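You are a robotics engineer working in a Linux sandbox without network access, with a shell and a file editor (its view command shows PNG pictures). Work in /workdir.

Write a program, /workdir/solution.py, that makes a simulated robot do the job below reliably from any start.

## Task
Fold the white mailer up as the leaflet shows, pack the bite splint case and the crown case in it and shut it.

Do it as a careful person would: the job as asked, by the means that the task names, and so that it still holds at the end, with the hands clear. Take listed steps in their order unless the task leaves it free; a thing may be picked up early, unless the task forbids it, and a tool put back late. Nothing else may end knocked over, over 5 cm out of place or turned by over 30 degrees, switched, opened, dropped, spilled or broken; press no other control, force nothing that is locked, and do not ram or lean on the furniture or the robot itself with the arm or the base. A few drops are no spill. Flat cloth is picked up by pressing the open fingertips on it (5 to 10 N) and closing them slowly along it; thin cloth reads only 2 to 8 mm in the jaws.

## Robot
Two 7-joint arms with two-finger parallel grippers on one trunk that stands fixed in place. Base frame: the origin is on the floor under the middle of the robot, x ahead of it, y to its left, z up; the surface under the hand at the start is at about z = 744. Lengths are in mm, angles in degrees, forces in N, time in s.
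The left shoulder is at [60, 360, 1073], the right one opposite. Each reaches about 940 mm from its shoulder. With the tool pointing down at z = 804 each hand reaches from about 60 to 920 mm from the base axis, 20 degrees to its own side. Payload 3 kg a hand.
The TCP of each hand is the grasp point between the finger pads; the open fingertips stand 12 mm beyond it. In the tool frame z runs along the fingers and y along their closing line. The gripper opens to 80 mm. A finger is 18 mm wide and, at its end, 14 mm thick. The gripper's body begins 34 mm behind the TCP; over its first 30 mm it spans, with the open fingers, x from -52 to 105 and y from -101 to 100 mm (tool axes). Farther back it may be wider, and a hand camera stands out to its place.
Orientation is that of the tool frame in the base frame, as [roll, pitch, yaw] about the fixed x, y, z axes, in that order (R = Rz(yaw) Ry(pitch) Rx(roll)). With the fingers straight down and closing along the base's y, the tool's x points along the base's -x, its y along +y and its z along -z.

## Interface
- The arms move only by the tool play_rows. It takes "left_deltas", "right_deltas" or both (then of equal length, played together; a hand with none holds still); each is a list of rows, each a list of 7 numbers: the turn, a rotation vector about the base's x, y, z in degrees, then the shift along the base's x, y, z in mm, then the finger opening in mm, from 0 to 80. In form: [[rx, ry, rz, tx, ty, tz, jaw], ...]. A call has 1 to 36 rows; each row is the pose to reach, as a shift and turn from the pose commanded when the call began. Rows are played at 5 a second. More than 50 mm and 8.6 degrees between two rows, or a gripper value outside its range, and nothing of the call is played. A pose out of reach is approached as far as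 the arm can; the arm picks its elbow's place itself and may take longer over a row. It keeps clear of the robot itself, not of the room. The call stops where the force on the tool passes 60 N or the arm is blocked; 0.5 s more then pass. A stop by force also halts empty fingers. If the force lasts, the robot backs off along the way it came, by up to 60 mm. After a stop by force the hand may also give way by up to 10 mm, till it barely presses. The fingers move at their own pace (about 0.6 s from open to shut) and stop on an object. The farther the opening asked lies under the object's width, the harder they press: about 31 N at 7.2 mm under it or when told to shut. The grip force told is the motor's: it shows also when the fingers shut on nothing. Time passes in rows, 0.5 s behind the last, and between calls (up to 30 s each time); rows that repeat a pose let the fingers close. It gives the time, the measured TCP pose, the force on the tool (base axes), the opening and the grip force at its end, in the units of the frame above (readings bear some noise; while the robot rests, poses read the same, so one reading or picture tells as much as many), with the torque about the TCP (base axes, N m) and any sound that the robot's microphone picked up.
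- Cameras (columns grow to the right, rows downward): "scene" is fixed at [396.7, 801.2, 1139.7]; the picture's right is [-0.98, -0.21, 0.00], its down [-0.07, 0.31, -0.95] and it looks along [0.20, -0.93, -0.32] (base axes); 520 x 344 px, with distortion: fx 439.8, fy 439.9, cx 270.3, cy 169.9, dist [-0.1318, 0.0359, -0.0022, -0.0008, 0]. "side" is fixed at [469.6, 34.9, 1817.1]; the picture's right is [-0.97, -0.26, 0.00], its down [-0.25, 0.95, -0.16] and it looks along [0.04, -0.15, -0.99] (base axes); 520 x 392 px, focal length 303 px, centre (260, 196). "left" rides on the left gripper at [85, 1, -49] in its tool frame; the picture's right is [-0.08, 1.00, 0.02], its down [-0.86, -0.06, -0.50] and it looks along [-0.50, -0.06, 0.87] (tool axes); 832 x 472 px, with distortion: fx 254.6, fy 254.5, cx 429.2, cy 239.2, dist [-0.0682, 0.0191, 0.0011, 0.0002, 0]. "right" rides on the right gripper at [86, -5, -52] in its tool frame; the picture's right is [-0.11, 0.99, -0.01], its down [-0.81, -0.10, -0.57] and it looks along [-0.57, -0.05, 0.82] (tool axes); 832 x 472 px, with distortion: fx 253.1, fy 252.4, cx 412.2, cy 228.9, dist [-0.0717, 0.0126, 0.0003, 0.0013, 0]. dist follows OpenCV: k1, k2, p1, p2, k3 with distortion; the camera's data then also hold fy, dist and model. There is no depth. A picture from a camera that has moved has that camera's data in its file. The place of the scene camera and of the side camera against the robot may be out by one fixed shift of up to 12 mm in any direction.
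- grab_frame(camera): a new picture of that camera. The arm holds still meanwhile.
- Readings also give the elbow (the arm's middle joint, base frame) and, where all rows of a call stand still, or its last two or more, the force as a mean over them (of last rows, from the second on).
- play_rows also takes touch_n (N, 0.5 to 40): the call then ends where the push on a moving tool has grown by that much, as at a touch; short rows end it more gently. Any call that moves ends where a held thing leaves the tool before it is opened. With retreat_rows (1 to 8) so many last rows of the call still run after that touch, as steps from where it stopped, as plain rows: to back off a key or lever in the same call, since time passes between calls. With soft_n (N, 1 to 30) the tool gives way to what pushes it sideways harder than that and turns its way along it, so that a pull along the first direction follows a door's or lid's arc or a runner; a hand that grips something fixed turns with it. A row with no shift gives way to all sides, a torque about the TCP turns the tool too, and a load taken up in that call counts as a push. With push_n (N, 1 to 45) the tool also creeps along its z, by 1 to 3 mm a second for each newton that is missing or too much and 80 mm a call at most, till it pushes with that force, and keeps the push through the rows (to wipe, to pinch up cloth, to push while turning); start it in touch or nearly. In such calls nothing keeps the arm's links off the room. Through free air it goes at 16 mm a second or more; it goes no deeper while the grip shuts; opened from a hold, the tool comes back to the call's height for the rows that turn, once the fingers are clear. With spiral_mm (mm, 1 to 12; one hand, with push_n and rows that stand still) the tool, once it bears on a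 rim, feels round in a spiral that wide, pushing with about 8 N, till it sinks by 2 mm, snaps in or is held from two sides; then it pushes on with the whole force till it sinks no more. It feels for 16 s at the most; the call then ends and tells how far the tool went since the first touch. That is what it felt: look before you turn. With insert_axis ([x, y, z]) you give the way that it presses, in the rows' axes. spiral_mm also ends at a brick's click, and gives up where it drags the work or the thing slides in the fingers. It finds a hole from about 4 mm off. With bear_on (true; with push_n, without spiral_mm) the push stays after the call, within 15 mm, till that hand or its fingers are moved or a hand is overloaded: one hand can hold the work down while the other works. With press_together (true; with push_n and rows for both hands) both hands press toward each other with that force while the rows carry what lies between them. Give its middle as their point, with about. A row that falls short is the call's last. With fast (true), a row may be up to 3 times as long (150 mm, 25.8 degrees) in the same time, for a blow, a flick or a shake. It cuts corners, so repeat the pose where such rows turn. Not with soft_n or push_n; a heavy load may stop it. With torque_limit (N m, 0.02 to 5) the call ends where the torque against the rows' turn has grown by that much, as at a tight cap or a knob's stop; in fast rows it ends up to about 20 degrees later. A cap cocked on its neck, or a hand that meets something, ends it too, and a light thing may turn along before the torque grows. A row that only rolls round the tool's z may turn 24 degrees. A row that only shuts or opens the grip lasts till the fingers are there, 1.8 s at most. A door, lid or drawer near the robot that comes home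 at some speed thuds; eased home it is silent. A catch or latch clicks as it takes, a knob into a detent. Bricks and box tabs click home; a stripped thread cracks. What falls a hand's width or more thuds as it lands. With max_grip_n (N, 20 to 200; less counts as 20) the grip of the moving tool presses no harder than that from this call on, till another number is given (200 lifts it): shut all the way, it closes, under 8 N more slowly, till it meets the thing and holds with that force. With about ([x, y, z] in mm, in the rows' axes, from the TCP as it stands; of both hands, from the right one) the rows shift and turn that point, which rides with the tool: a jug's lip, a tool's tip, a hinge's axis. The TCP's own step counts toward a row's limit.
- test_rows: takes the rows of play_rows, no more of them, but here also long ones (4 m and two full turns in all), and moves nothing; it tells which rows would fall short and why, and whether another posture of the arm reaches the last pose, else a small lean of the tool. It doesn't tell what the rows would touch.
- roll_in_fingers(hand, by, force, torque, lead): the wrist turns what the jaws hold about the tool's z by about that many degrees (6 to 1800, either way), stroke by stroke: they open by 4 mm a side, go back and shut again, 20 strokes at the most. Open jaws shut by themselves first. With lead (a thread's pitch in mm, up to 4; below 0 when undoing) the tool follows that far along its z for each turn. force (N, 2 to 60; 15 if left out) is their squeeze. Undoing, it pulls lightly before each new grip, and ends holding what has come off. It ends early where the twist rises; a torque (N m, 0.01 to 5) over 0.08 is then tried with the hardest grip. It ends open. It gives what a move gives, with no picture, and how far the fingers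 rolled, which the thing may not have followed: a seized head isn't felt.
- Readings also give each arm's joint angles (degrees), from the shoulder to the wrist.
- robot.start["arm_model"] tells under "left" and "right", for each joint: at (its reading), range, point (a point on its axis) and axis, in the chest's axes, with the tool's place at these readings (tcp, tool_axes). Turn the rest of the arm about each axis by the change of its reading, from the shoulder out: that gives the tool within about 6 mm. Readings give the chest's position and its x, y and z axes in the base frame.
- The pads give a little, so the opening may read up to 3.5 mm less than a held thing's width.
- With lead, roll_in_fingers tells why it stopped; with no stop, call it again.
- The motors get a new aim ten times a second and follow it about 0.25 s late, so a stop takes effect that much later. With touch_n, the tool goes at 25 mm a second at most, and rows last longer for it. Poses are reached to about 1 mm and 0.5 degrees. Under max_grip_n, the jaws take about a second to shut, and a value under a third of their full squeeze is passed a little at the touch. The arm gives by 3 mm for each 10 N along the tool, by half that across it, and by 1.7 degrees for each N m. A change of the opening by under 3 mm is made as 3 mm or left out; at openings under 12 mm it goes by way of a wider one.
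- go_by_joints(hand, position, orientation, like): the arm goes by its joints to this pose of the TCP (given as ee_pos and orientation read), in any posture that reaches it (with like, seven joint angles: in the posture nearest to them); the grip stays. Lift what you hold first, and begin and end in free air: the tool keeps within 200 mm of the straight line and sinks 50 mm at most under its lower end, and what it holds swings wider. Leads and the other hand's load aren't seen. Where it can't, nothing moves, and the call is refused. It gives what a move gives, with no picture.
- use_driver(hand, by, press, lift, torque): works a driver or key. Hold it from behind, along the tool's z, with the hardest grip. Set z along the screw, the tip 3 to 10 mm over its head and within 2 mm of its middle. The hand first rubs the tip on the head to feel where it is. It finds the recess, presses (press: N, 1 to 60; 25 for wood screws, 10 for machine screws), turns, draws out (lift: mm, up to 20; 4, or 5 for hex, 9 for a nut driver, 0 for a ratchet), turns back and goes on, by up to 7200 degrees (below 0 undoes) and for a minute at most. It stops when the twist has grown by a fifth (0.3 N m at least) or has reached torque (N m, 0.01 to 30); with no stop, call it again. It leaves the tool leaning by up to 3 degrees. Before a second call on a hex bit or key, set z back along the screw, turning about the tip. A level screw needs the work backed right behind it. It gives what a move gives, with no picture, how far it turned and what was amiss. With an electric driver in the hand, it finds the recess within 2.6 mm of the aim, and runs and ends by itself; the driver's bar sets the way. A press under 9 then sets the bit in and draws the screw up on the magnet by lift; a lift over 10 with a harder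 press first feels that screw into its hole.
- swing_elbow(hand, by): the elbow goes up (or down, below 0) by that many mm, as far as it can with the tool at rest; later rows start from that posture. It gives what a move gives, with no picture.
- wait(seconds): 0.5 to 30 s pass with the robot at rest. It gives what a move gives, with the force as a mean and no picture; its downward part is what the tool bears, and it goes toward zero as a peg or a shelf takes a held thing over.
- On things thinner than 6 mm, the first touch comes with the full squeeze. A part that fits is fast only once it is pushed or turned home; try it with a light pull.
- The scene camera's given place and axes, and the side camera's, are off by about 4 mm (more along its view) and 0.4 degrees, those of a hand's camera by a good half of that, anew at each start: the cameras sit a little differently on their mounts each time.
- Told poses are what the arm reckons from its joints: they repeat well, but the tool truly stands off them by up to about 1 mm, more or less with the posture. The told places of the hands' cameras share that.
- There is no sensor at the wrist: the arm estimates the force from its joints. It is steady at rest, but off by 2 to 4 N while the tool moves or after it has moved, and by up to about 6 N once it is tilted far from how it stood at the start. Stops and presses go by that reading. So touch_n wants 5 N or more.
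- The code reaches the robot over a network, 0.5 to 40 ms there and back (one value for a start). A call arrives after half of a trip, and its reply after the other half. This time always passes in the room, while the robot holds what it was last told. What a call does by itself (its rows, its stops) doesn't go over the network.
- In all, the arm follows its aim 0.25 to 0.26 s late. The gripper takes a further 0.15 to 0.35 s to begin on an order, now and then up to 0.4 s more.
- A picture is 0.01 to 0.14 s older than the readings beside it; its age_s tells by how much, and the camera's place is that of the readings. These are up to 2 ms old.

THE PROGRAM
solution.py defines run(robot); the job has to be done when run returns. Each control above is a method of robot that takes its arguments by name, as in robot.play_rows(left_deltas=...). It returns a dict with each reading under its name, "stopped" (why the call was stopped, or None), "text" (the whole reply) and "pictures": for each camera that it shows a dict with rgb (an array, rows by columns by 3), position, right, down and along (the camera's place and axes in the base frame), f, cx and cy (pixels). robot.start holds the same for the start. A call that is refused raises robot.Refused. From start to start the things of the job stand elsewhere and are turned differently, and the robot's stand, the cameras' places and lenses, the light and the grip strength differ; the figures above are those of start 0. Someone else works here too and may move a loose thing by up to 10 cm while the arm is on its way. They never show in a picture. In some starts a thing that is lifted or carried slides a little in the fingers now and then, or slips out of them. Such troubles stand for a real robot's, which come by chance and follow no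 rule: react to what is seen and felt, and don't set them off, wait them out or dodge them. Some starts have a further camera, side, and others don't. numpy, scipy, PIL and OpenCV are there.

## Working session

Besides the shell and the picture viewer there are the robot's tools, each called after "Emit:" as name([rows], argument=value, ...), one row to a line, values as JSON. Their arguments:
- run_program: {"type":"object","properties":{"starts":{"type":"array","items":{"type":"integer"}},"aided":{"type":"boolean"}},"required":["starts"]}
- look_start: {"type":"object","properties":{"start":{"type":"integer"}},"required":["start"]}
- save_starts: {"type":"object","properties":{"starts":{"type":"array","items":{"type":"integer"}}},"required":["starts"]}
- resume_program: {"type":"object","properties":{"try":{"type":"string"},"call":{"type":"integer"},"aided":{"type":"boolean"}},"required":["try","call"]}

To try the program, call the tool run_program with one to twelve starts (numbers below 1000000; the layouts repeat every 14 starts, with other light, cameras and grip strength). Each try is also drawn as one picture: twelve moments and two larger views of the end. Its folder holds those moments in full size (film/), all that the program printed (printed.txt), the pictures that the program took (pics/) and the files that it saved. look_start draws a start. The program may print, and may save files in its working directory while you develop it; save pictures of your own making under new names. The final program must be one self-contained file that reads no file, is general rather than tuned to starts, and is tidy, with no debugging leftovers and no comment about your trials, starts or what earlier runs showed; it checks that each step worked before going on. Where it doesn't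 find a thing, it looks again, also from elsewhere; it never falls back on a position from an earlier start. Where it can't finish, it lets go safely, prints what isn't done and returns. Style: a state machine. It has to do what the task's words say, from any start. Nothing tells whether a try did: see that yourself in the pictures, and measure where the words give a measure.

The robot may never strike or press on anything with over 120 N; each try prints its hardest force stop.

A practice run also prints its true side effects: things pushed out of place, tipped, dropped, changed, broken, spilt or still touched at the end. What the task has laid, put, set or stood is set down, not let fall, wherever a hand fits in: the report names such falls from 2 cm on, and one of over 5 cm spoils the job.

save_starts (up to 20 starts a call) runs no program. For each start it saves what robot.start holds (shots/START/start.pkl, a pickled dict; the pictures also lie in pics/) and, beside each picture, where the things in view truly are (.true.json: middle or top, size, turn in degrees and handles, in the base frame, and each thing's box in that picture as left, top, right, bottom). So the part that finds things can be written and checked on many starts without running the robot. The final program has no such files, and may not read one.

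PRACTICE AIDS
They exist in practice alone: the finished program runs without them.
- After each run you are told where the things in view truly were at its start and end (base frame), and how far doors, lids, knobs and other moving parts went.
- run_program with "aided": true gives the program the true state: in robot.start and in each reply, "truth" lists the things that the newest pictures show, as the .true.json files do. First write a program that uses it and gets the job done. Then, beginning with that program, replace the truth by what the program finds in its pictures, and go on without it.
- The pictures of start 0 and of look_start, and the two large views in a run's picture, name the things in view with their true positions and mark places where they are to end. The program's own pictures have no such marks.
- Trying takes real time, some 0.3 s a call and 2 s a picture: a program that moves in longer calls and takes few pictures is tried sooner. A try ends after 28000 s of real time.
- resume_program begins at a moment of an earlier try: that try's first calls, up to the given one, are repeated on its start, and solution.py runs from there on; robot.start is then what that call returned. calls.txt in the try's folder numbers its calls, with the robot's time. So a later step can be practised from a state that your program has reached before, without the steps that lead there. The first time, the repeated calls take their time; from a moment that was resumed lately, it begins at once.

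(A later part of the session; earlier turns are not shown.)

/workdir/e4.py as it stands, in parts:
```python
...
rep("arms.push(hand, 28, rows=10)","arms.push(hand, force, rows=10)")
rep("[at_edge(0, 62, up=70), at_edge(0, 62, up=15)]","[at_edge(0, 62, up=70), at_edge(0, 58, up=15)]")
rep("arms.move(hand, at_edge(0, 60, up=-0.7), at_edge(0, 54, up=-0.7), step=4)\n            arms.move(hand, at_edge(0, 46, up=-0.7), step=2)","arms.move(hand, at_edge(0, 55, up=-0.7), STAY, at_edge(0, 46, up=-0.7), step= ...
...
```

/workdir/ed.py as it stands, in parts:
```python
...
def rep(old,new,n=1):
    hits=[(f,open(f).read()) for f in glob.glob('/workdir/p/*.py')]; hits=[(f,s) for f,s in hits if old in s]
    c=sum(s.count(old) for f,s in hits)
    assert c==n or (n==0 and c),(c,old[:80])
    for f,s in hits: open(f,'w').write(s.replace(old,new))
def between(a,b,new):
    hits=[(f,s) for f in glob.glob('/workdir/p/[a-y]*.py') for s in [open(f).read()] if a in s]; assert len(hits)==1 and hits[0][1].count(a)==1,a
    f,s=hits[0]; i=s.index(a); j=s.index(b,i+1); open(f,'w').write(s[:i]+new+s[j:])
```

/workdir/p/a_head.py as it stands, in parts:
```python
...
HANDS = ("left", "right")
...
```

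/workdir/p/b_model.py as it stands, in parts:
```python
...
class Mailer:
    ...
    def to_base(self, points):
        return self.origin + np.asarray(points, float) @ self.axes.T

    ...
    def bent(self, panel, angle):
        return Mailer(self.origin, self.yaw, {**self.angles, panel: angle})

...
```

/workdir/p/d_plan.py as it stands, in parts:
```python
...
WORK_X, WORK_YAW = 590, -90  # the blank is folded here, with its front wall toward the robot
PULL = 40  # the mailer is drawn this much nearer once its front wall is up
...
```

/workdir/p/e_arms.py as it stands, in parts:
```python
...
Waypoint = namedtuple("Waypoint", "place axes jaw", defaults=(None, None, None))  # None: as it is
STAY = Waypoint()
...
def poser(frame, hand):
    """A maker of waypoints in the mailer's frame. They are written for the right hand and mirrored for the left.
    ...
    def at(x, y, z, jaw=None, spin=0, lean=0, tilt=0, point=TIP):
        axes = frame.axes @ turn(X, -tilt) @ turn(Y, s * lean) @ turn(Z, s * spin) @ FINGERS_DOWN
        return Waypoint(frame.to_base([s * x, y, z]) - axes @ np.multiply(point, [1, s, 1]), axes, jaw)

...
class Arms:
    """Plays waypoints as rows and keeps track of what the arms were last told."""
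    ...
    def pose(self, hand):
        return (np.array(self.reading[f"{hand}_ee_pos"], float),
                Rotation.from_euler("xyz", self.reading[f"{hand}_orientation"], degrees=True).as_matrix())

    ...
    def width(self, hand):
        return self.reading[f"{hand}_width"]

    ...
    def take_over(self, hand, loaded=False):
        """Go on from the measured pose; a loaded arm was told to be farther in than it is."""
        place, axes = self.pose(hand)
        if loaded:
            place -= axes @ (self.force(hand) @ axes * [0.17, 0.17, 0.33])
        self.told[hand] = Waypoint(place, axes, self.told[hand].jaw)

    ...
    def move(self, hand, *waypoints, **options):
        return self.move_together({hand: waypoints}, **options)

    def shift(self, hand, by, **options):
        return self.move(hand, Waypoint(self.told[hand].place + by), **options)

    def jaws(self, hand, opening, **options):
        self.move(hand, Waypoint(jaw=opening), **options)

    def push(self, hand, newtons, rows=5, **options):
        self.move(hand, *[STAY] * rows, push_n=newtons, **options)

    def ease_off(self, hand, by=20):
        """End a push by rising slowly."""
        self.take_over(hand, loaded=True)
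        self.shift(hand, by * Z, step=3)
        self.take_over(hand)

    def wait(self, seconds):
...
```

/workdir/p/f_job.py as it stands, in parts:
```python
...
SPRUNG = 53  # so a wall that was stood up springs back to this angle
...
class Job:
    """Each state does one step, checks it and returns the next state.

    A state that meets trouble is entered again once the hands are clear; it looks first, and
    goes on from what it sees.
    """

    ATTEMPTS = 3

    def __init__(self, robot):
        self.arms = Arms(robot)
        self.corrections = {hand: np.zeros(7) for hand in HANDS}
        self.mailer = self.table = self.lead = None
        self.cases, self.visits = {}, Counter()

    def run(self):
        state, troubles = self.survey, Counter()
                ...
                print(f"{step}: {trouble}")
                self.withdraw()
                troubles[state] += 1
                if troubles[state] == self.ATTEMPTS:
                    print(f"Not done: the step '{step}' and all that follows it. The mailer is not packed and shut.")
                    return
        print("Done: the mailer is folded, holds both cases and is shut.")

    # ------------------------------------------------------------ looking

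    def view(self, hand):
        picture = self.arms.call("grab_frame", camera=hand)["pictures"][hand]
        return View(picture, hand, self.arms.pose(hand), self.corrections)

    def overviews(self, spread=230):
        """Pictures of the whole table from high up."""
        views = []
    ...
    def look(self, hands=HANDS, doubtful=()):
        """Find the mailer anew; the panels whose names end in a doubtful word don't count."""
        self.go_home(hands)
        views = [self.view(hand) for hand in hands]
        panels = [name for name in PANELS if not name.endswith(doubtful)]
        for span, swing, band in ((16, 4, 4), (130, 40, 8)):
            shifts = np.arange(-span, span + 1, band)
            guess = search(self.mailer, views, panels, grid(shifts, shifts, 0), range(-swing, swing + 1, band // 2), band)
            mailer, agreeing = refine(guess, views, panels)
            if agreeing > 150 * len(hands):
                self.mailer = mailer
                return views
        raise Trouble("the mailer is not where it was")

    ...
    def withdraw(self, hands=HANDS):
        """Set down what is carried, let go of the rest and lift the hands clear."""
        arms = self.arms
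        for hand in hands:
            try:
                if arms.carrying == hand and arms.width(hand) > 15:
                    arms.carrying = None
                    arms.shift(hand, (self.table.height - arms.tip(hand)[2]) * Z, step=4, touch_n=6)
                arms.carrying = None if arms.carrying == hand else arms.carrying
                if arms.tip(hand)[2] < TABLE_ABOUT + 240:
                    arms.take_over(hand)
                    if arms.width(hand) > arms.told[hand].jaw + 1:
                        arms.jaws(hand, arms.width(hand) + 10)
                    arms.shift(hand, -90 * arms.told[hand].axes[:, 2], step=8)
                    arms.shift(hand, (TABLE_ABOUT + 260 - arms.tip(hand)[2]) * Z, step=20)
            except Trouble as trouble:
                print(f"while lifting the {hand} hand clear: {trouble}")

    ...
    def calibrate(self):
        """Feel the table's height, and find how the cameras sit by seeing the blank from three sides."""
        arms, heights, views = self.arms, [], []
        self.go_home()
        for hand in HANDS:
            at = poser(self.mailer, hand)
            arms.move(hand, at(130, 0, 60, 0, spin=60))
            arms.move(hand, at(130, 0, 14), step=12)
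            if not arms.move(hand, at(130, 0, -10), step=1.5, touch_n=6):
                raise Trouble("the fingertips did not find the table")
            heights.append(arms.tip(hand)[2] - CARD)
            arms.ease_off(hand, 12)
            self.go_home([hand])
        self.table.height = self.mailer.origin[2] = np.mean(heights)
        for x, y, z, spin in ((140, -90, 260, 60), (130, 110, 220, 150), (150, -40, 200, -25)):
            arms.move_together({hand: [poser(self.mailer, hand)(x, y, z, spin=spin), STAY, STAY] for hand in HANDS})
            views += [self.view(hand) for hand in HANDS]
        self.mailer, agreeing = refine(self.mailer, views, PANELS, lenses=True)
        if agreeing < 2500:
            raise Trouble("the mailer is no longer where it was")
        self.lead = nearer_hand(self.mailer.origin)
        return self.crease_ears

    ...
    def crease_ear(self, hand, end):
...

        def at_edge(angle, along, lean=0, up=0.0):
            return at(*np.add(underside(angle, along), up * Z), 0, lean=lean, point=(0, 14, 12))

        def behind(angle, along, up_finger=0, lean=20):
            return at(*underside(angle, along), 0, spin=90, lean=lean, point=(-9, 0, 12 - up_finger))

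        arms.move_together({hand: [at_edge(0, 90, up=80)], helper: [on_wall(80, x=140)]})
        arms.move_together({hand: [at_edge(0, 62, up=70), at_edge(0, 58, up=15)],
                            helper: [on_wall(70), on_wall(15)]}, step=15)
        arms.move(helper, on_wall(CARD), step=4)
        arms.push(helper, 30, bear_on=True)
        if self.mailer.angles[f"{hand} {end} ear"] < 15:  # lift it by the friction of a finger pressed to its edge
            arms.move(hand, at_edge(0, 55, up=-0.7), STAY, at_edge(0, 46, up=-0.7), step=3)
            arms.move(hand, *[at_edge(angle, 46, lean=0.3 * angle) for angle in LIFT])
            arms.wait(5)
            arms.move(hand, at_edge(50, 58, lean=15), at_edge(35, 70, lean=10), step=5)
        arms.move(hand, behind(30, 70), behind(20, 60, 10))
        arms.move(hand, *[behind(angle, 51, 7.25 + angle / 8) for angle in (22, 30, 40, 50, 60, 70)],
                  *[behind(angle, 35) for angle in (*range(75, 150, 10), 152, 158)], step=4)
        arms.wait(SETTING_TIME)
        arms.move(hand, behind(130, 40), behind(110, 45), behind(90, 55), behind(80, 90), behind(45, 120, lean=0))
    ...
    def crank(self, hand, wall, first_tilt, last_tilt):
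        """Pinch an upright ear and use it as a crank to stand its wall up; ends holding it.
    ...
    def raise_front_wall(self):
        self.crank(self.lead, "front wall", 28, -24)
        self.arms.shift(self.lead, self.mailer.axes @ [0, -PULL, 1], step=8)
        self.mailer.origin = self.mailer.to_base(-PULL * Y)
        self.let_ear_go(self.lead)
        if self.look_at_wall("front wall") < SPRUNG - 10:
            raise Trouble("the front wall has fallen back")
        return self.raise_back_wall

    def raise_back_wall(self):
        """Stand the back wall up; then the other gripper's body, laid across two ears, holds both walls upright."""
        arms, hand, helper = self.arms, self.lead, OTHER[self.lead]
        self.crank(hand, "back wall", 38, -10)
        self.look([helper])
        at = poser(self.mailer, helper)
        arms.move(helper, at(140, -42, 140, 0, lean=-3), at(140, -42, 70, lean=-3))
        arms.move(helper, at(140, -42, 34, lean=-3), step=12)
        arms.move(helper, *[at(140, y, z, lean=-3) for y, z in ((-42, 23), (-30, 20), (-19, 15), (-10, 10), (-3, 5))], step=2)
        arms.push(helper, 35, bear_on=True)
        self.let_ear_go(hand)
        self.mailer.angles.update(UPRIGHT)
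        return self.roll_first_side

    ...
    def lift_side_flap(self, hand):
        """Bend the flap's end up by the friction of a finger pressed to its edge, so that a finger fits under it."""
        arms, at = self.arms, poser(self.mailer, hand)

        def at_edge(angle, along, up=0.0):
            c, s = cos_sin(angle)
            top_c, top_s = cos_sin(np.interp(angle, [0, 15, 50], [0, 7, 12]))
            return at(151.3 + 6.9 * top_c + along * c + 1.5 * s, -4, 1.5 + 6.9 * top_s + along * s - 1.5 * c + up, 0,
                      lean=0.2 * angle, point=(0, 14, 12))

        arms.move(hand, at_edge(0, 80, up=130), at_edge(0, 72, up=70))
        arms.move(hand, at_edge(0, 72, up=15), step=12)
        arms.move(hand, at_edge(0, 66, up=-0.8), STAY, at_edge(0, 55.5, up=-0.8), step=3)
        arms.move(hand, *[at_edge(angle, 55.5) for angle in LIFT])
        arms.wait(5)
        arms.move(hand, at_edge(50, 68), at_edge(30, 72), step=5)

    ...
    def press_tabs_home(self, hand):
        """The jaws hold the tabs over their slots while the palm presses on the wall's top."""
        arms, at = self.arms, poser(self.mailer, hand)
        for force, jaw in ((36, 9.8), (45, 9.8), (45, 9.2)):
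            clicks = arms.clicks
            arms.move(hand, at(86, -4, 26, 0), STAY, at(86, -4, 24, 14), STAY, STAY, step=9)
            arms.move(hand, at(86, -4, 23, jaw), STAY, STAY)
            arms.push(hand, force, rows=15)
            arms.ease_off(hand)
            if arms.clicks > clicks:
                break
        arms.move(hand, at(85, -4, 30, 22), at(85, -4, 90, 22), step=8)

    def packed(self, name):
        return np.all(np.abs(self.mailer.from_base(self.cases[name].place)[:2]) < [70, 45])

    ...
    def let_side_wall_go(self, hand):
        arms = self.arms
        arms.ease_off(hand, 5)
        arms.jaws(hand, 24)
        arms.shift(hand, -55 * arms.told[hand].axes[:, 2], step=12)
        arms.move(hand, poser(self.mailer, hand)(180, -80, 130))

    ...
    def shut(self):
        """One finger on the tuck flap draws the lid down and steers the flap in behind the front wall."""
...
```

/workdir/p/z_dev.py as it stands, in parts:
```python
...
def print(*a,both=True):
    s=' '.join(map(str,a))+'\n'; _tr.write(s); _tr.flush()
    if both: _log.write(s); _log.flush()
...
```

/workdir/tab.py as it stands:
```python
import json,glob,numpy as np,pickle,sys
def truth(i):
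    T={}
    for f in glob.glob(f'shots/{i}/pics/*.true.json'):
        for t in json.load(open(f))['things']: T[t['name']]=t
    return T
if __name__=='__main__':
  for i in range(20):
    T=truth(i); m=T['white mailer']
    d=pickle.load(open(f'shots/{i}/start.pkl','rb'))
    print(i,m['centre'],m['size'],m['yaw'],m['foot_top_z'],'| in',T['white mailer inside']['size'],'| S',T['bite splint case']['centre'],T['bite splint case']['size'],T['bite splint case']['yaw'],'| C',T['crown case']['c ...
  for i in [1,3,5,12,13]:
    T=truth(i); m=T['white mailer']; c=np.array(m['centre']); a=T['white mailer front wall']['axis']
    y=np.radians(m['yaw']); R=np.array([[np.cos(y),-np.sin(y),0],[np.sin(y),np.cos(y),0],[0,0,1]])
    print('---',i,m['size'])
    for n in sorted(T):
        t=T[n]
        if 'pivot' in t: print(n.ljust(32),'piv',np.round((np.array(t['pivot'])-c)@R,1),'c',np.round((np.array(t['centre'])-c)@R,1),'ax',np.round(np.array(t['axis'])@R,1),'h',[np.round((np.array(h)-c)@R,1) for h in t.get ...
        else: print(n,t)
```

```bash
cd /workdir && cat ed.py && cat > e6.py <<'E'
from ed import *
rep('''    def ease_off(self, hand, by=20):
        """End a push by rising slowly."""
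        self.take_over(hand, loaded=True)
        self.shift(hand, by * Z, step=3)
        self.take_over(hand)
''','''    def ease_off(self, hand, clear=8):
        """End a push by rising slowly."""
        self.take_over(hand, loaded=True)
        self.move(hand, Waypoint(self.pose(hand)[0] + clear * Z), step=3)
        self.take_over(hand)
''')
rep("arms.ease_off(hand, 12)","arms.ease_off(hand)")
rep("arms.ease_off(hand, 5)","arms.ease_off(hand, 0)")
rep("at_edge(0, 62, up=70), at_edge(0, 58, up=15)","at_edge(0, 62, up=70), at_edge(0, 62, up=15)")
rep("at_edge(0, 55, up=-0.7), STAY, at_edge(0, 46, up=-0.7)","at_edge(0, 61, up=-0.7), at_edge(0, 46, up=-0.7)")
rep("at_edge(0, 66, up=-0.8), STAY, at_edge(0, 55.5, up=-0.8)","at_edge(0, 70, up=-0.8), at_edge(0, 55.5, up=-0.8)")
rep("agreeing > 150 * len(hands)","agreeing > 300 * len(hands)")
rep('''                    arms.take_over(hand)
                    if arms.width(hand) > arms.told[hand].jaw + 1:
                        arms.jaws(hand, arms.width(hand) + 10)
''','''                    arms.ease_off(hand, 0)
                    if arms.width(hand) > 1:
                        arms.jaws(hand, arms.width(hand) + 12)
''')
between('''        for force, jaw in ((36, 9.8), (45, 9.8), (45, 9.2)):''','''        arms.move(hand, at(85, -4, 30, 22), at(85, -4, 90, 22), step=8)''','''        clicks = arms.clicks
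        for jaw in (0, 9.8, 0):
            arms.move(hand, at(86, -4, 26, 0), STAY, at(86, -4, 24, 14), STAY, STAY, step=9, max_grip_n=200)
            arms.move(hand, at(86, -4, 23, jaw), STAY, STAY, step=9, max_grip_n=20)
            with suppress(Trouble):  # the jolt of the tabs snapping in can stop the push
                arms.push(hand, 45, rows=15)
            arms.ease_off(hand, 0)
            arms.jaws(hand, 20, max_grip_n=200)
            if arms.clicks > clicks:
                break
''')
E
python3 e6.py; grep -n "def press_tabs_home" -A18 p/f_job.py
```

```text
import glob
def rep(old,new,n=1):
    hits=[(f,open(f).read()) for f in glob.glob('/workdir/p/*.py')]; hits=[(f,s) for f,s in hits if old in s]
    c=sum(s.count(old) for f,s in hits)
    assert c==n or (n==0 and c),(c,old[:80])
    for f,s in hits: open(f,'w').write(s.replace(old,new))
def between(a,b,new):
    hits=[(f,s) for f in glob.glob('/workdir/p/[a-y]*.py') for s in [open(f).read()] if a in s]; assert len(hits)==1 and hits[0][1].count(a)==1,a
    f,s=hits[0]; i=s.index(a); j=s.index(b,i+1); open(f,'w').write(s[:i]+new+s[j:])
477:    def press_tabs_home(self, hand):
478-        """The jaws hold the tabs over their slots while the palm presses on the wall's top."""
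479-        arms, at = self.arms, poser(self.mailer, hand)
480-        clicks = arms.clicks
481-        for jaw in (0, 9.8, 0):
482-            arms.move(hand, at(86, -4, 26, 0), STAY, at(86, -4, 24, 14), STAY, STAY, step=9, max_grip_n=200)
483-            arms.move(hand, at(86, -4, 23, jaw), STAY, STAY, step=9, max_grip_n=20)
484-            with suppress(Trouble):  # the jolt of the tabs snapping in can stop the push
485-                arms.push(hand, 45, rows=15)
486-            arms.ease_off(hand, 0)
487-            arms.jaws(hand, 20, max_grip_n=200)
488-            if arms.clicks > clicks:
489-                break
490-        arms.move(hand, at(85, -4, 30, 22), at(85, -4, 90, 22), step=8)
491-
492-    def packed(self, name):
493-        return np.all(np.abs(self.mailer.from_base(self.cases[name].place)[:2]) < [70, 45])
494-
495-    def pack(self):
```

```bash
cd /workdir && ls runs/045_start3 | grep -v pkl; for r in 045_start3 046_start3 047_start3 048_start3; do echo $r; grep press_tabs runs/$r/trace.txt | sed -E 's/ [LR][FB]e=9[2-6]//g; s/ e[0-9-]+,[0-9]+ j[0-9-]+,[0-9-]+//g; s/press_tabs_home//' | cut -c1-130 | head -24; done
```

```text
calls.txt
film
film.png
log.txt
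pics
printed.txt
solution.py
trace.txt
045_start3
  232 :1110 |l -82.8,-3.4,27.3 F 10,-2,8 w8.6 |r 137.1,3.3,5.4 F -1,-1,34 w0.0 | RFe=98 RBe=98 Lt=56 Li=123 @2.3,1.6,0.4 y0.4
  233 :1111 |l -84.7,-2.6,24.0 F 8,-1,6 w13.2 |r 137.0,3.2,5.4 F -1,-1,34 w0.0 | RFe=98 RBe=98 Lt=60 Li=120 @2.3,2.6,0.4 y0.4
  234 :1112 |l -84.1,-1.7,21.4 F 1,-10,36 w12.8 |r 137.1,3.2,5.5 F -1,0,33 w0.0 | RFe=98 RBe=98 Lt=71 Li=108 @2.3,2.6,0.4 y0.4
  235 :1110 |l -85.0,-3.7,21.6 F 9,4,12 w9.0 |r 136.6,3.2,5.5 F -2,-1,34 w0.0 | Lt=71 Li=109 @0.3,1.6,0.4 y0.4
  236 :1111 |l -88.1,-5.3,21.5 F 7,1,8 w13.7 |r 136.2,3.3,5.6 F -2,-1,34 w0.0 | Lt=72 Li=108 @-0.7,0.6,0.4 y1.4
  NOTE 237 :1112 heard: click, click
  237 :1112 |l -87.5,-4.8,19.1 F 4,-10,41 w13.0 |r 136.4,3.1,5.5 F -2,-0,34 w0.0 | @-0.7,0.6,0.4 y1.4
  238 :1115 |l -87.9,-5.1,19.2 F 10,-1,15 w13.2 |r 136.3,3.2,5.4 F -2,-2,35 w0.0 | @-0.7,0.6,0.4 y1.4
  239 :1116 |l -88.6,-7.1,83.3 F 1,-1,-1 w21.4 |r 136.3,3.3,5.4 F -2,-1,35 w0.0 | @-0.7,0.6,0.4 y1.4
  265 :1110 |l -82.1,-13.1,65.9 F 2,0,26 w0.0 |r 86.3,-3.6,25.4 F -1,1,5 w8.8 | Rt=58 Ri=122 @1.6,2.9,0.4 y-0.3
  266 :1111 |l -82.0,-13.2,65.9 F 2,0,26 w0.0 |r 86.5,-3.9,22.8 F -2,1,6 w12.8 | Rt=59 Ri=118 @1.6,1.9,0.4 y-0.3
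  267 :1112 |l -82.3,-13.1,66.0 F 2,1,25 w0.0 |r 85.4,-2.8,21.9 F 2,-7,34 w12.8 | Rt=70 Ri=108 @1.6,2.9,0.4 y-0.3
  268 :1110 |l -82.1,-13.3,66.0 F 2,-0,26 w0.0 |r 86.7,-3.8,21.9 F -4,3,15 w9.0 | Rt=70 Ri=110 @1.6,1.9,0.4 y-0.3
  269 :1111 |l -81.6,-13.5,66.0 F 2,-0,26 w0.0 |r 88.4,-5.5,21.9 F -6,3,9 w13.2 | Rt=69 Ri=109 @2.6,1.9,0.4 y-0.3
  270 :1112 |l -81.6,-13.5,66.0 F 2,-0,27 w0.0 |r 87.8,-4.7,21.7 F 2,-9,42 w13.0 | Rt=70 Ri=109 @2.6,1.9,0.4 y-0.3
  271 :1110 |l -81.3,-13.6,66.1 F 3,2,25 w0.0 |r 87.4,-4.7,21.8 F -2,3,17 w9.0 | Rt=70 Ri=110 @2.6,1.9,0.4 y-0.3
  272 :1111 |l -81.2,-13.6,66.1 F 3,1,25 w0.0 |r 88.5,-6.1,22.2 F -5,2,12 w13.0 | Rt=69 Ri=109 @2.6,1.9,0.4 y-0.3
  273 :1112 |l -81.2,-13.6,66.1 F 1,-0,27 w0.0 |r 87.9,-5.0,21.7 F 2,-10,44 w13.0 | Rt=70 Ri=109 @2.6,1.9,0.4 y-0.3
  274 :1110 |l -81.1,-13.6,66.1 F 2,2,25 w0.0 |r 87.6,-4.8,21.8 F -2,0,20 w9.0 | Rt=70 Ri=110 @2.6,1.9,0.4 y-0.3
  NOTE 275 :1111 heard: click, click
  275 :1111 |l -80.8,-13.7,66.1 F 3,2,26 w0.0 |r 89.0,-6.7,21.2 F -5,2,13 w13.0 | Rt=81 Ri=98 @2.6,0.9,0.4 y-0.3
  276 :1112 |l -80.8,-13.8,66.1 F 4,2,26 w0.0 |r 87.7,-5.6,19.4 F 1,-8,46 w13.0 |  @2.6,0.9,0.4 y-0.3
  277 :1115 |l -80.8,-13.7,66.1 F 4,1,28 w0.0 |r 88.9,-6.3,19.8 F -5,1,20 w13.0 |  @2.6,0.9,0.4 y-0.3
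  278 :1116 |l -81.2,-13.7,66.0 F 1,-0,25 w0.0 |r 88.8,-7.3,80.5 F 1,-1,-1 w22.1 |  @2.6,0.9,0.4 y-0.3
046_start3
047_start3
048_start3
```

```bash
cd /workdir && cat add1.py; echo ------; cat add2.py; for r in 046_start3 047_start3 048_start3; do echo $r; tail -22 runs/$r/trace.txt | sed -E 's/ [LR][FB]e=9[2-6]//g; s/ e[0-9-]+,[0-9]+ j[0-9-]+,[0-9-]+//g; s/press_tabs_home//; s/\|l [^|]*//' | cut -c1-120 ; done
```

```text
RESUME['extra']['lead']='left'
------
def exp(s,hand):
    a=s.arms; at=poser(s.mailer,'right')
    def tab(t):
        T=D['truth']; o,w,i=[T['white mailer right '+k]['now'] for k in ROLLED]; p=np.array([88.3,1.5])+63*np.array(cos_sin(o))+6.9*np.array(cos_sin(o+w))+63*np.array(cos_sin(o+w+i))
        print('  ',t,o,w,i,'tab',_f(p,2),'tip',_f(s.mailer.from_base(a.tip('right'))),'F',_f(a.force('right')@s.mailer.axes,0),a.width('right'),_err(),a.clicks)
    tab('start')
    a.move('right',at(86.5,-4,24,0),STAY); tab('squeeze')
    a.move('right',at(86.5,-4,21,12.5),STAY); tab('ajar')
    a.push('right',25); tab('push')
    a.move('right',Waypoint(jaw=0),STAY,STAY,STAY,push_n=25,max_grip_n=20); tab('push+squeeze20')
    a.push('right',40,rows=10); tab('push40')
    a.move('right',Waypoint(jaw=12.5),STAY,STAY,STAY,push_n=40); tab('push40 ajar')
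    a.push('right',20,rows=10); tab('push')
    for k in range(12):
        p,ax,_=a.told['right']; R=turn(s.mailer.axes[:,1],-1); piv=p-34*ax[:,2]
        a.move('right',Waypoint(piv+R@(p-piv),R@ax),STAY,push_n=20); tab(f'lean{k}')
        if a.clicks: break
    a.push('right',20); tab('push')
    raise _Stop
Job.press_tabs_home=exp
046_start3
  242 run:689 |r 85.4,-4.1,23.6 F 0,1,0 w17.8 | @2.3,6.6,0.4 y1.4
Traceback (most recent call last):
  File "solution.py", line 1356, in run
    try: j.run()
         ~~~~~^^
  File "solution.py", line 689, in run
    state = state()
  File "solution.py", line 1369, in exp
    a.move('right',at(86,-4,27,18),STAY); tab('open')
                                          ~~~^^^^^^^^
  File "solution.py", line 1367, in tab
    T=D['truth']; o,w,i=[T['white mailer right '+k]['now'] for k in ROLLED]; p=np.array([88.3,1.5])+63*np.array(cos_sin(
                         ~^^^^^^^^^^^^^^^^^^^^^^^^^
KeyError: 'white mailer right inner wall'

END t620 bite  -500,55,10 y-14 crown 212,223,9 y9
047_start3
   lean2 90.4 72.1 99.7 tab 72.73,4.16 tip 84.3,-2.5,21.5 F -3,-3,22 18.9 @0.6,3.0,0.4 y0.6
  271 roll_side:1052 |r 84.7,-2.3,21.5 F -3,-4,20 w18.9 | F=87 Rt=72 Ri=101 @0.6,3.0,0.4 y0.6
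   lean3 90.4 71.6 100.6 tab 73.18,4.16 tip 84.7,-2.3,21.5 F -3,-4,20 18.9 @0.6,3.0,0.4 y0.6
  272 roll_side:1052 |r 86.5,-2.2,21.9 F -4,-2,19 w18.9 | F=87 Rt=71 Ri=103 @0.6,3.0,0.4 y0.6
   lean4 89.5 71.3 103.0 tab 75.53,4.14 tip 86.5,-2.2,21.9 F -4,-2,19 18.9 @0.6,3.0,0.4 y0.6
  273 roll_side:1052 |r 86.5,-2.2,21.9 F -4,-1,19 w18.9 | F=87 Rt=70 Ri=104 @0.6,3.0,0.4 y0.6
   lean5 90.1 70.1 104.4 tab 75.77,4.12 tip 86.5,-2.2,21.9 F -4,-1,19 18.9 @0.6,3.0,0.4 y0.6
  274 roll_side:1052 |r 86.6,-2.1,22.0 F -5,-3,20 w19.1 | F=87 Rt=70 Ri=105 @0.6,3.0,0.4 y0.6
   lean6 90.3 69.6 105.0 tab 75.89,4.12 tip 86.6,-2.1,22.0 F -5,-3,20 19.1 @0.6,3.0,0.4 y0.6
  275 roll_side:1052 |r 87.1,-2.1,22.0 F -5,-3,17 w18.9 | F=87 Rt=70 Ri=105 @0.6,3.0,0.4 y0.6
   lean7 90.0 69.8 105.3 tab 76.44,4.11 tip 87.1,-2.1,22.0 F -5,-3,17 18.9 @0.6,3.0,0.4 y0.6
  276 roll_side:1052 |r 87.5,-2.1,22.0 F -6,-1,18 w19.1 | F=87 Rt=70 Ri=106 @0.6,3.0,0.4 y0.6
   lean8 89.8 69.8 105.7 tab 76.89,4.12 tip 87.5,-2.1,22.0 F -6,-1,18 19.1 @0.6,3.0,0.4 y0.6
  277 roll_side:1052 |r 87.9,-2.1,22.0 F -7,-2,19 w19.1 | F=87 Rt=70 Ri=106 @0.6,3.0,0.4 y0.6
   lean9 89.6 69.9 106.0 tab 77.33,4.11 tip 87.9,-2.1,22.0 F -7,-2,19 19.1 @0.6,3.0,0.4 y0.6
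  278 roll_side:1052 |r 88.2,-1.9,21.9 F -8,-2,19 w19.1 | F=87 Rt=70 Ri=106 @1.6,3.0,0.4 y0.6
   lean10 89.7 69.9 106.2 tab 77.55,4.07 tip 88.2,-1.9,21.9 F -8,-2,19 19.1 @1.6,3.0,0.4 y0.6
  279 roll_side:1052 |r 89.0,-1.9,22.0 F -9,-1,17 w19.1 | F=87 Rt=70 Ri=106 @1.6,3.0,0.4 y0.6
   lean11 89.7 69.8 106.4 tab 77.66,4.08 tip 89.0,-1.9,22.0 F -9,-1,17 19.1 @1.6,3.0,0.4 y0.6
  280 roll_side:1052 |r 89.1,-1.9,22.0 F -9,-2,19 w19.1 | F=87 Rt=70 Ri=107 @1.6,3.0,0.4 y0.6
   push 89.7 69.7 106.6 tab 77.78,4.08 tip 89.1,-1.9,22.0 F -9,-2,19 19.1 @1.6,3.0,0.4 y0.6
END t635 F=87 Rt=70 Ri=107 bite  -501,59,10 y-14 crown 213,217,9 y9
048_start3
  295 roll_over:1101 |r 78.8,-2.7,28.3 F -1,-0,1 w24.4 |  @-2.6,1.8,0.4 y-0.2
  296 roll_over:1101 |r 83.5,-3.0,27.2 F -1,-1,2 w13.4 |  @-2.6,1.8,0.4 y-0.2
   start 89.6 90.3 89.1 tab 80.74,1.52 tip 83.5,-3.0,27.2 F -1,-1,2 13.4 @-2.6,1.8,0.4 y-0.2 2
  297 roll_side:1052 |r 83.5,-2.9,26.8 F -6,-1,6 w9.2 |  @-1.6,1.8,0.4 y-0.2
   squeeze 89.6 90.2 90.3 tab 81.95,1.52 tip 83.5,-2.9,26.8 F -6,-1,6 9.2 @-1.6,1.8,0.4 y-0.2 2
  298 roll_side:1052 |r 86.0,-2.9,21.2 F -3,0,2 w12.6 | Ri=92 @-0.6,1.8,0.4 y-0.2
   ajar 89.6 88.8 91.6 tab 81.84,1.69 tip 86.0,-2.9,21.2 F -3,0,2 12.6 @-0.6,1.8,0.4 y-0.2 2
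  299 roll_side:1052 |r 84.7,-1.7,19.7 F 1,-7,25 w12.4 |  @-0.6,2.8,0.4 y-0.2
   push 90.4 89.7 90.8 tab 81.95,1.49 tip 84.7,-1.7,19.7 F 1,-7,25 12.4 @-0.6,2.8,0.4 y-0.2 2
  300 roll_side:1052 |r 83.8,-1.8,19.5 F -1,-5,26 w9.4 |  @-0.6,2.8,0.4 y-0.2
   push+squeeze20 90.3 89.8 90.7 tab 81.95,1.49 tip 83.8,-1.8,19.5 F -1,-5,26 9.4 @-0.6,2.8,0.4 y-0.2 2
  301 roll_side:1052 |r 83.7,-1.3,19.7 F 3,-10,41 w9.4 |  @-0.6,2.8,0.4 y-0.2
   push40 90.3 89.8 90.7 tab 81.95,1.49 tip 83.7,-1.3,19.7 F 3,-10,41 9.4 @-0.6,2.8,0.4 y-0.2 2
  302 roll_side:1052 |r 83.6,-0.4,19.8 F 3,-9,40 w12.6 |  @-0.6,2.8,0.4 y-0.2
   push40 ajar 90.4 90.0 90.4 tab 81.84,1.46 tip 83.6,-0.4,19.8 F 3,-9,40 12.6 @-0.6,2.8,0.4 y-0.2 2
  303 roll_side:1052 |r 84.6,-0.7,19.7 F -1,-2,21 w12.6 |  @-0.6,2.8,0.4 y-0.2
   push 89.6 90.0 90.4 tab 81.84,1.55 tip 84.6,-0.7,19.7 F -1,-2,21 12.6 @-0.6,2.8,0.4 y-0.2 2
  304 roll_side:1052 |r 85.1,-0.6,19.7 F -0,-1,21 w12.6 |  @-0.6,2.8,0.4 y-0.2
   lean0 89.7 90.1 90.3 tab 81.84,1.52 tip 85.1,-0.6,19.7 F -0,-1,21 12.6 @-0.6,2.8,0.4 y-0.2 2
  305 roll_side:1052 |r 85.1,-0.6,19.7 F -1,-1,20 w12.6 |  @-0.6,2.8,0.4 y-0.2
   push 89.6 90.1 90.3 tab 81.84,1.53 tip 85.1,-0.6,19.7 F -1,-1,20 12.6 @-0.6,2.8,0.4 y-0.2 2
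END t705  bite  -504,61,10 y-15 crown 212,209,9 y8
```

```bash
cd /workdir && grep -E " tab |NOTE" runs/048_start3/log.txt | head -12 | cut -c1-140; cat tab2.py | head -30; grep -n -i "click" runs/0[34]*/log.txt | cut -c1-120 | head -30
```

```text
   start 90.4 46.7 125.0 tab 74.15,6.79 tip 83.4,-3.5,27.8 F -3,2,0 14.1 @0.8,1.3,0.4 y-0.4 0
   squeeze 90.4 57.9 121.6 tab 81.88,5.12 tip 85.5,-2.7,27.4 F -3,-1,8 8.6 @0.9,2.3,0.4 y-0.4 0
   ajar 90.4 56.0 121.2 tab 79.47,5.37 tip 86.1,-2.8,23.4 F -3,0,5 12.8 @0.9,2.3,0.4 y-0.4 0
   push 90.4 69.4 107.9 tab 78.86,3.93 tip 84.7,-2.0,21.7 F 1,-7,26 12.6 @0.9,2.3,0.4 y-0.4 0
   push+squeeze20 90.0 71.3 108.8 tab 81.87,3.71 tip 85.6,-2.0,22.0 F 2,-5,26 9.2 @0.9,2.3,0.4 y-0.4 0
  NOTE 268 roll_side:1052 heard: click, click
   push40 89.7 81.0 99.3 tab 81.82,2.61 tip 85.4,-0.9,20.7 F 5,-9,39 9.4 @-0.1,3.3,0.4 y0.6 2
  NOTE 269 roll_side:1052 stopped in row 3 (right hand): the force on the tool passed its limit at 60 N (the readings are from after the sto
   start 89.6 90.3 89.1 tab 80.74,1.52 tip 83.5,-3.0,27.2 F -1,-1,2 13.4 @-2.6,1.8,0.4 y-0.2 2
   squeeze 89.6 90.2 90.3 tab 81.95,1.52 tip 83.5,-2.9,26.8 F -6,-1,6 9.2 @-1.6,1.8,0.4 y-0.2 2
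   ajar 89.6 88.8 91.6 tab 81.84,1.69 tip 86.0,-2.9,21.2 F -3,0,2 12.6 @-0.6,1.8,0.4 y-0.2 2
   push 90.4 89.7 90.8 tab 81.95,1.49 tip 84.7,-1.7,19.7 F 1,-7,25 12.4 @-0.6,2.8,0.4 y-0.2 2
from tab import *
import collections
A=collections.defaultdict(list)
for i in range(20):
    T=truth(i); m=T['white mailer']; c=np.array(m['centre'])
    y=np.radians(m['yaw']); R=np.array([[np.cos(y),-np.sin(y),0],[np.sin(y),np.cos(y),0],[0,0,1]])
    for n in sorted(T):
        t=T[n]
        if 'pivot' in t: A[n].append(np.r_[(np.array(t['pivot'])-c)@R,(np.array(t['centre'])-c)@R,np.array(t['axis'])@R,(np.array(t.get('handles',[c])[0])-c)@R,t['now'],t['shut_open']])
np.set_printoptions(suppress=True,linewidth=200,precision=1)
for n in A:
    a=np.array(A[n]); print(n.ljust(32),len(a),a.mean(0), a[:,:2].std(0), a[:,12].min(),a[:,12].max())
runs/031_start5/log.txt:5:NOTE ['heard: click, click']
runs/033_start5/log.txt:7:NOTE ['heard: click, click']
runs/042_start5/log.txt:34:roll first side: the tabs of the left wall do not click home
runs/042_start5/log.txt:39:roll first side: the tabs of the left wall do not click home
runs/043_start3/log.txt:13:  NOTE 254 press_tabs_home:1110 heard: click, click
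runs/043_start3/log.txt:18:  NOTE 289 press_tabs_home:1111 heard: click, click
runs/045_start3/log.txt:11:  NOTE 237 press_tabs_home:1112 heard: click, click
runs/045_start3/log.txt:16:  NOTE 275 press_tabs_home:1111 heard: click, click
runs/048_start3/log.txt:9:  NOTE 268 roll_side:1052 heard: click, click
runs/049_start5/log.txt:30:  NOTE 227 press_tabs_home:1143 heard: click, click
```

```bash
cd /workdir && cat > e7.py <<'E'
from ed import *
between('''    def press_tabs_home(self, hand):''','''    def packed(self, name):''','''    def press_tabs_home(self, hand):
        """While the palm presses on the wall's top, the jaws draw the tabs over their slots and let them drop in."""
        arms, at, clicks = self.arms, poser(self.mailer, hand), self.arms.clicks
        arms.move(hand, at(86, -4, 26, 0), STAY, at(86, -4, 23, 13), STAY, STAY, step=9)
        with suppress(Trouble):  # the jolt of the tabs dropping in can stop the push
            arms.push(hand, 27, rows=20)
            for force in (27, 33, 39, 45):
                arms.move(hand, Waypoint(jaw=0), *[STAY] * 8, push_n=force, max_grip_n=20)
                if arms.clicks == clicks:
                    arms.move(hand, Waypoint(jaw=13), *[STAY] * 8, push_n=force)
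                if arms.clicks > clicks:
                    break
        arms.ease_off(hand, 0)
        arms.jaws(hand, 20, max_grip_n=200)
        arms.push(hand, 30, rows=10)
        arms.ease_off(hand)
        arms.shift(hand, 60 * Z, step=8)

''')
between('''    ATTEMPTS = 3
''','''    # ------------------------------------------------------------ looking''','''    MOST_TROUBLES, MOST_VISITS = 4, 12

    def __init__(self, robot):
        self.arms = Arms(robot)
        self.corrections = {hand: np.zeros(7) for hand in HANDS}
        self.mailer = self.table = self.lead = None
        self.cases, self.visits = {}, Counter()

    def run(self):
        way_back = {self.arrange: self.survey, self.calibrate: self.survey, self.roll_first_side: self.raise_back_wall}
        state, troubles = self.survey, Counter()
        while state:
            step = state.__name__.replace("_", " ")
            if troubles[state] == self.MOST_TROUBLES or self.visits[state] == self.MOST_VISITS:
                print(f"Not done: the step '{step}' and all that follows it. The mailer is not packed and shut.")
                return
            self.visits[state] += 1
            try:
                state = state()
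            except Trouble as trouble:
                print(f"{step}: {trouble}")
                self.withdraw()
                troubles[state] += 1
                state = way_back.get(state, state)
        print("Done: the mailer is folded, holds both cases and is shut.")

''')
rep('''        self.arms.shift(self.lead, self.mailer.axes @ [0, -PULL, 1], step=8)
        self.mailer.origin = self.mailer.to_base(-PULL * Y)
''','''        pull = np.clip(self.mailer.origin[0] - (WORK_X - PULL), 0, PULL)
        self.arms.shift(self.lead, self.mailer.axes @ [0, -pull, 1], step=8)
        self.mailer.origin = self.mailer.to_base(-pull * Y)
''')
rep('''        self.crank(hand, "back wall", 38, -10)
''','''        self.mailer = self.mailer.bent("front wall", SPRUNG)
        self.crank(hand, "back wall", 38, -10)
''')
E
python3 e7.py && ./mk
```

```text
(no output)
```

Emit:
run_program(starts=[3,5], aided=true)

```text
start 3: the program ran to its end; ended at 674 s after 308 calls; force stops 2, the hardest at 60 N; side effects: none; picture: runs/050_start3/film.png
truly, at the start (base frame, mm): white mailer middle [579.0, 277.0, 737.0], turned -147.0 degrees; bite splint case middle [619.0, 537.0, 745.0], turned -104.0 degrees; white mailer inside top [581.0, 274.0, 738.0], turned -147.0 degrees; crown case middle [827.0, -56.0, 744.0], turned -171.0 degrees; steriliser box middle [518.0, 888.0, 768.0], turned 1.0 degrees
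truly, at the end (base frame, mm): white mailer middle [528.0, 83.0, 737.0], turned -90.0 degrees; bite splint case middle [619.0, 537.0, 745.0], turned -104.0 degrees; white mailer inside top [532.0, 83.0, 738.0], turned -90.0 degrees; crown case middle [782.0, -176.0, 744.0], turned -171.0 degrees; white mailer left inner wall middle [528.0, 195.0, 805.0], turned to 57.0 degrees (shut 90.0, open 0.0); white mailer left wall top middle [528.0, 219.0, 782.0], turned to 41.9 degrees (shut 90.0, open 0.0); white mailer right front ear middle [472.0, -7.0, 775.0], turned to 76.0 degrees (shut 90.0, open 0.0); white mailer left front ear middle [473.0, 166.0, 776.0], turned to 94.5 degrees (shut 90.0, open 0.0); white mailer left outer wall middle [528.0, 195.0, 758.0], turned to 41.9 degrees (shut 90.0, open 0.0); white mailer right back ear middle [593.0, -7.0, 774.0], turned to 77.1 degrees (shut 90.0, open 0.0); white mailer left back ear middle [593.0, 168.0, 775.0], turned to 89.8 degrees (shut 90.0, open 0.0); white mailer right wall top middle [527.0, -71.0, 741.0], turned to -0.6 degrees (shut 90.0, open 0.0); white mailer right outer wall middle [527.0, -37.0, 739.0], turned to 3.6 degrees (shut 90.0, open 0.0); white mailer right inner wall middle [527.0, -106.0, 743.0], turned to 0.0 degrees (shut 90.0, open 0.0); white mailer left lid wing middle [679.0, 183.0, 808.0], turned to 0.1 degrees (shut 90.0, open 0.0); white mailer right lid wing middle [678.0, -17.0, 808.0], turned to 0.2 degrees (shut 90.0, open 0.0)
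truly, parts that move: white mailer back wall turns from 90 (shut) to 0 (open) degrees: -0 at the start, -0 to 82.7 on the way, 37.4 at the end; white mailer right back ear turns from 90 (shut) to 0 (open) degrees: 0 at the start, 0 to 160.1 on the way, 77.1 at the end; white mailer right outer wall turns from 90 (shut) to 0 (open) degrees: -0 at the start, -1.9 to 21.3 on the way, 3.6 at the end; white mailer front wall turns from 90 (shut) to 0 (open) degrees: 0 at the start, 0 to 91.3 on the way, 52.4 at the end; white mailer lid turns from 90 (shut) to 0 (open) degrees: -0 at the start, -1.2 to -0 on the way, -0.8 at the end; white mailer right wall top turns from 90 (shut) to 0 (open) degrees: -0 at the start, -1 to 3.4 on the way, -0.6 at the end; white mailer left back ear turns from 90 (shut) to 0 (open) degrees: 0 at the start, 0 to 160 on the way, 89.8 at the end; white mailer left outer wall turns from 90 (shut) to 0 (open) degrees: -0 at the start, -0 to 90 on the way, 41.9 at the end

start 5: the program ran to its end; ended at 1122 s after 497 calls; force stops 1, the hardest at 60 N; side effects: none; picture: runs/050_start5/film.png
truly, at the start (base frame, mm): white mailer middle [614.0, 45.0, 750.0], turned -156.0 degrees; bite splint case middle [566.0, -358.0, 759.0], turned 80.0 degrees; white mailer inside top [616.0, 41.0, 752.0], turned -156.0 degrees; crown case middle [642.0, 339.0, 758.0], turned -21.0 degrees; white mailer right lid wing middle [594.0, -156.0, 750.0], turned to 0.0 degrees (shut 90.0, open 0.0); white mailer right back ear middle [549.0, -79.0, 750.0], turned to 0.0 degrees (shut 90.0, open 0.0); white mailer right inner wall middle [441.0, -33.0, 750.0], turned to -0.0 degrees (shut 90.0, open 0.0); white mailer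 right wall top middle [473.0, -18.0, 750.0], turned to -0.0 degrees (shut 90.0, open 0.0); white mailer left front ear middle [679.0, 169.0, 750.0], turned to -0.0 degrees (shut 90.0, open 0.0); white mailer right outer wall middle [504.0, -4.0, 750.0], turned to -0.0 degrees (shut 90.0, open 0.0); white mailer front wall middle [578.0, 125.0, 750.0], turned to 0.0 degrees (shut 90.0, open 0.0); white mailer lid middle [685.0, -114.0, 750.0], turned to -0.0 degrees (shut 90.0, open 0.0); white mailer back wall middle [650.0, -35.0, 750.0], turned to -0.0 degrees (shut 90.0, open 0.0); white mailer tuck flap middle [719.0, -189.0, 750.0], turned to -0.0 degrees (shut 90.0, open 0.0); white mailer left outer wall middle [723.0, 94.0, 750.0], turned to -0.0 degrees (shut 90.0, open 0.0); white mailer left wall top middle [755.0, 109.0, 750.0], turned to 0.0 degrees (shut 90.0, open 0.0)
truly, at the end (base frame, mm): white mailer middle [562.0, 28.0, 750.0], turned -94.0 degrees; bite splint case middle [559.0, -10.0, 762.0], turned -2.0 degrees; white mailer inside top [566.0, 28.0, 752.0], turned -94.0 degrees; crown case middle [562.0, 59.0, 761.0], turned -4.0 degrees; white mailer left wall top middle [568.0, 113.0, 813.0], turned to 89.1 degrees (shut 90.0, open 0.0); white mailer right wall top middle [557.0, -57.0, 813.0], turned to 90.1 degrees (shut 90.0, open 0.0); white mailer left front ear middle [536.0, 115.0, 781.0], turned to 89.5 degrees (shut 90.0, open 0.0); white mailer right front ear middle [526.0, -54.0, 781.0], turned to 90.0 degrees (shut 90.0, open 0.0); white mailer left lid wing middle [568.0, 103.0, 788.0], turned to 95.7 degrees (shut 90.0, open 0.0); white mailer right lid wing middle [559.0, -46.0, 788.0], turned to 96.0 degrees (shut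 90.0, open 0.0); white mailer left outer wall middle [568.0, 117.0, 782.0], turned to 89.6 degrees (shut 90.0, open 0.0); white mailer left inner wall middle [568.0, 110.0, 782.0], turned to 90.3 degrees (shut 90.0, open 0.0); white mailer right outer wall middle [557.0, -60.0, 782.0], turned to 89.6 degrees (shut 90.0, open 0.0); white mailer right inner wall middle [557.0, -53.0, 782.0], turned to 89.2 degrees (shut 90.0, open 0.0); white mailer lid middle [563.0, 28.0, 811.0], turned to 91.5 degrees (shut 90.0, open 0.0); white mailer left back ear middle [599.0, 111.0, 780.0], turned to 89.5 degrees (shut 90.0, open 0.0)
truly, parts that move: white mailer right lid wing turns from 90 (shut) to 0 (open) degrees: 0 at the start, 0 to 161.6 on the way, 96 at the end; white mailer right back ear turns from 90 (shut) to 0 (open) degrees: 0 at the start, 0 to 156.9 on the way, 90 at the end; white mailer right inner wall turns from 90 (shut) to 0 (open) degrees: -0 at the start, -0 to 130 on the way, 89.2 at the end; white mailer right wall top turns from 90 (shut) to 0 (open) degrees: -0 at the start, -0.4 to 91.8 on the way, 90.1 at the end; white mailer left front ear turns from 90 (shut) to 0 (open) degrees: -0 at the start, -0 to 158.6 on the way, 89.5 at the end; white mailer right outer wall turns from 90 (shut) to 0 (open) degrees: -0 at the start, -1.9 to 90.5 on the way, 89.6 at the end; white mailer front wall turns from 90 (shut) to 0 (open) degrees: 0 at the start, 0 to 92.4 on the way, 89.6 at the end; white mailer lid turns from 90 (shut) to 0 (open) degrees: -0 at the start, -1.5 to 91.5 on the way, 91.5 at the end
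```

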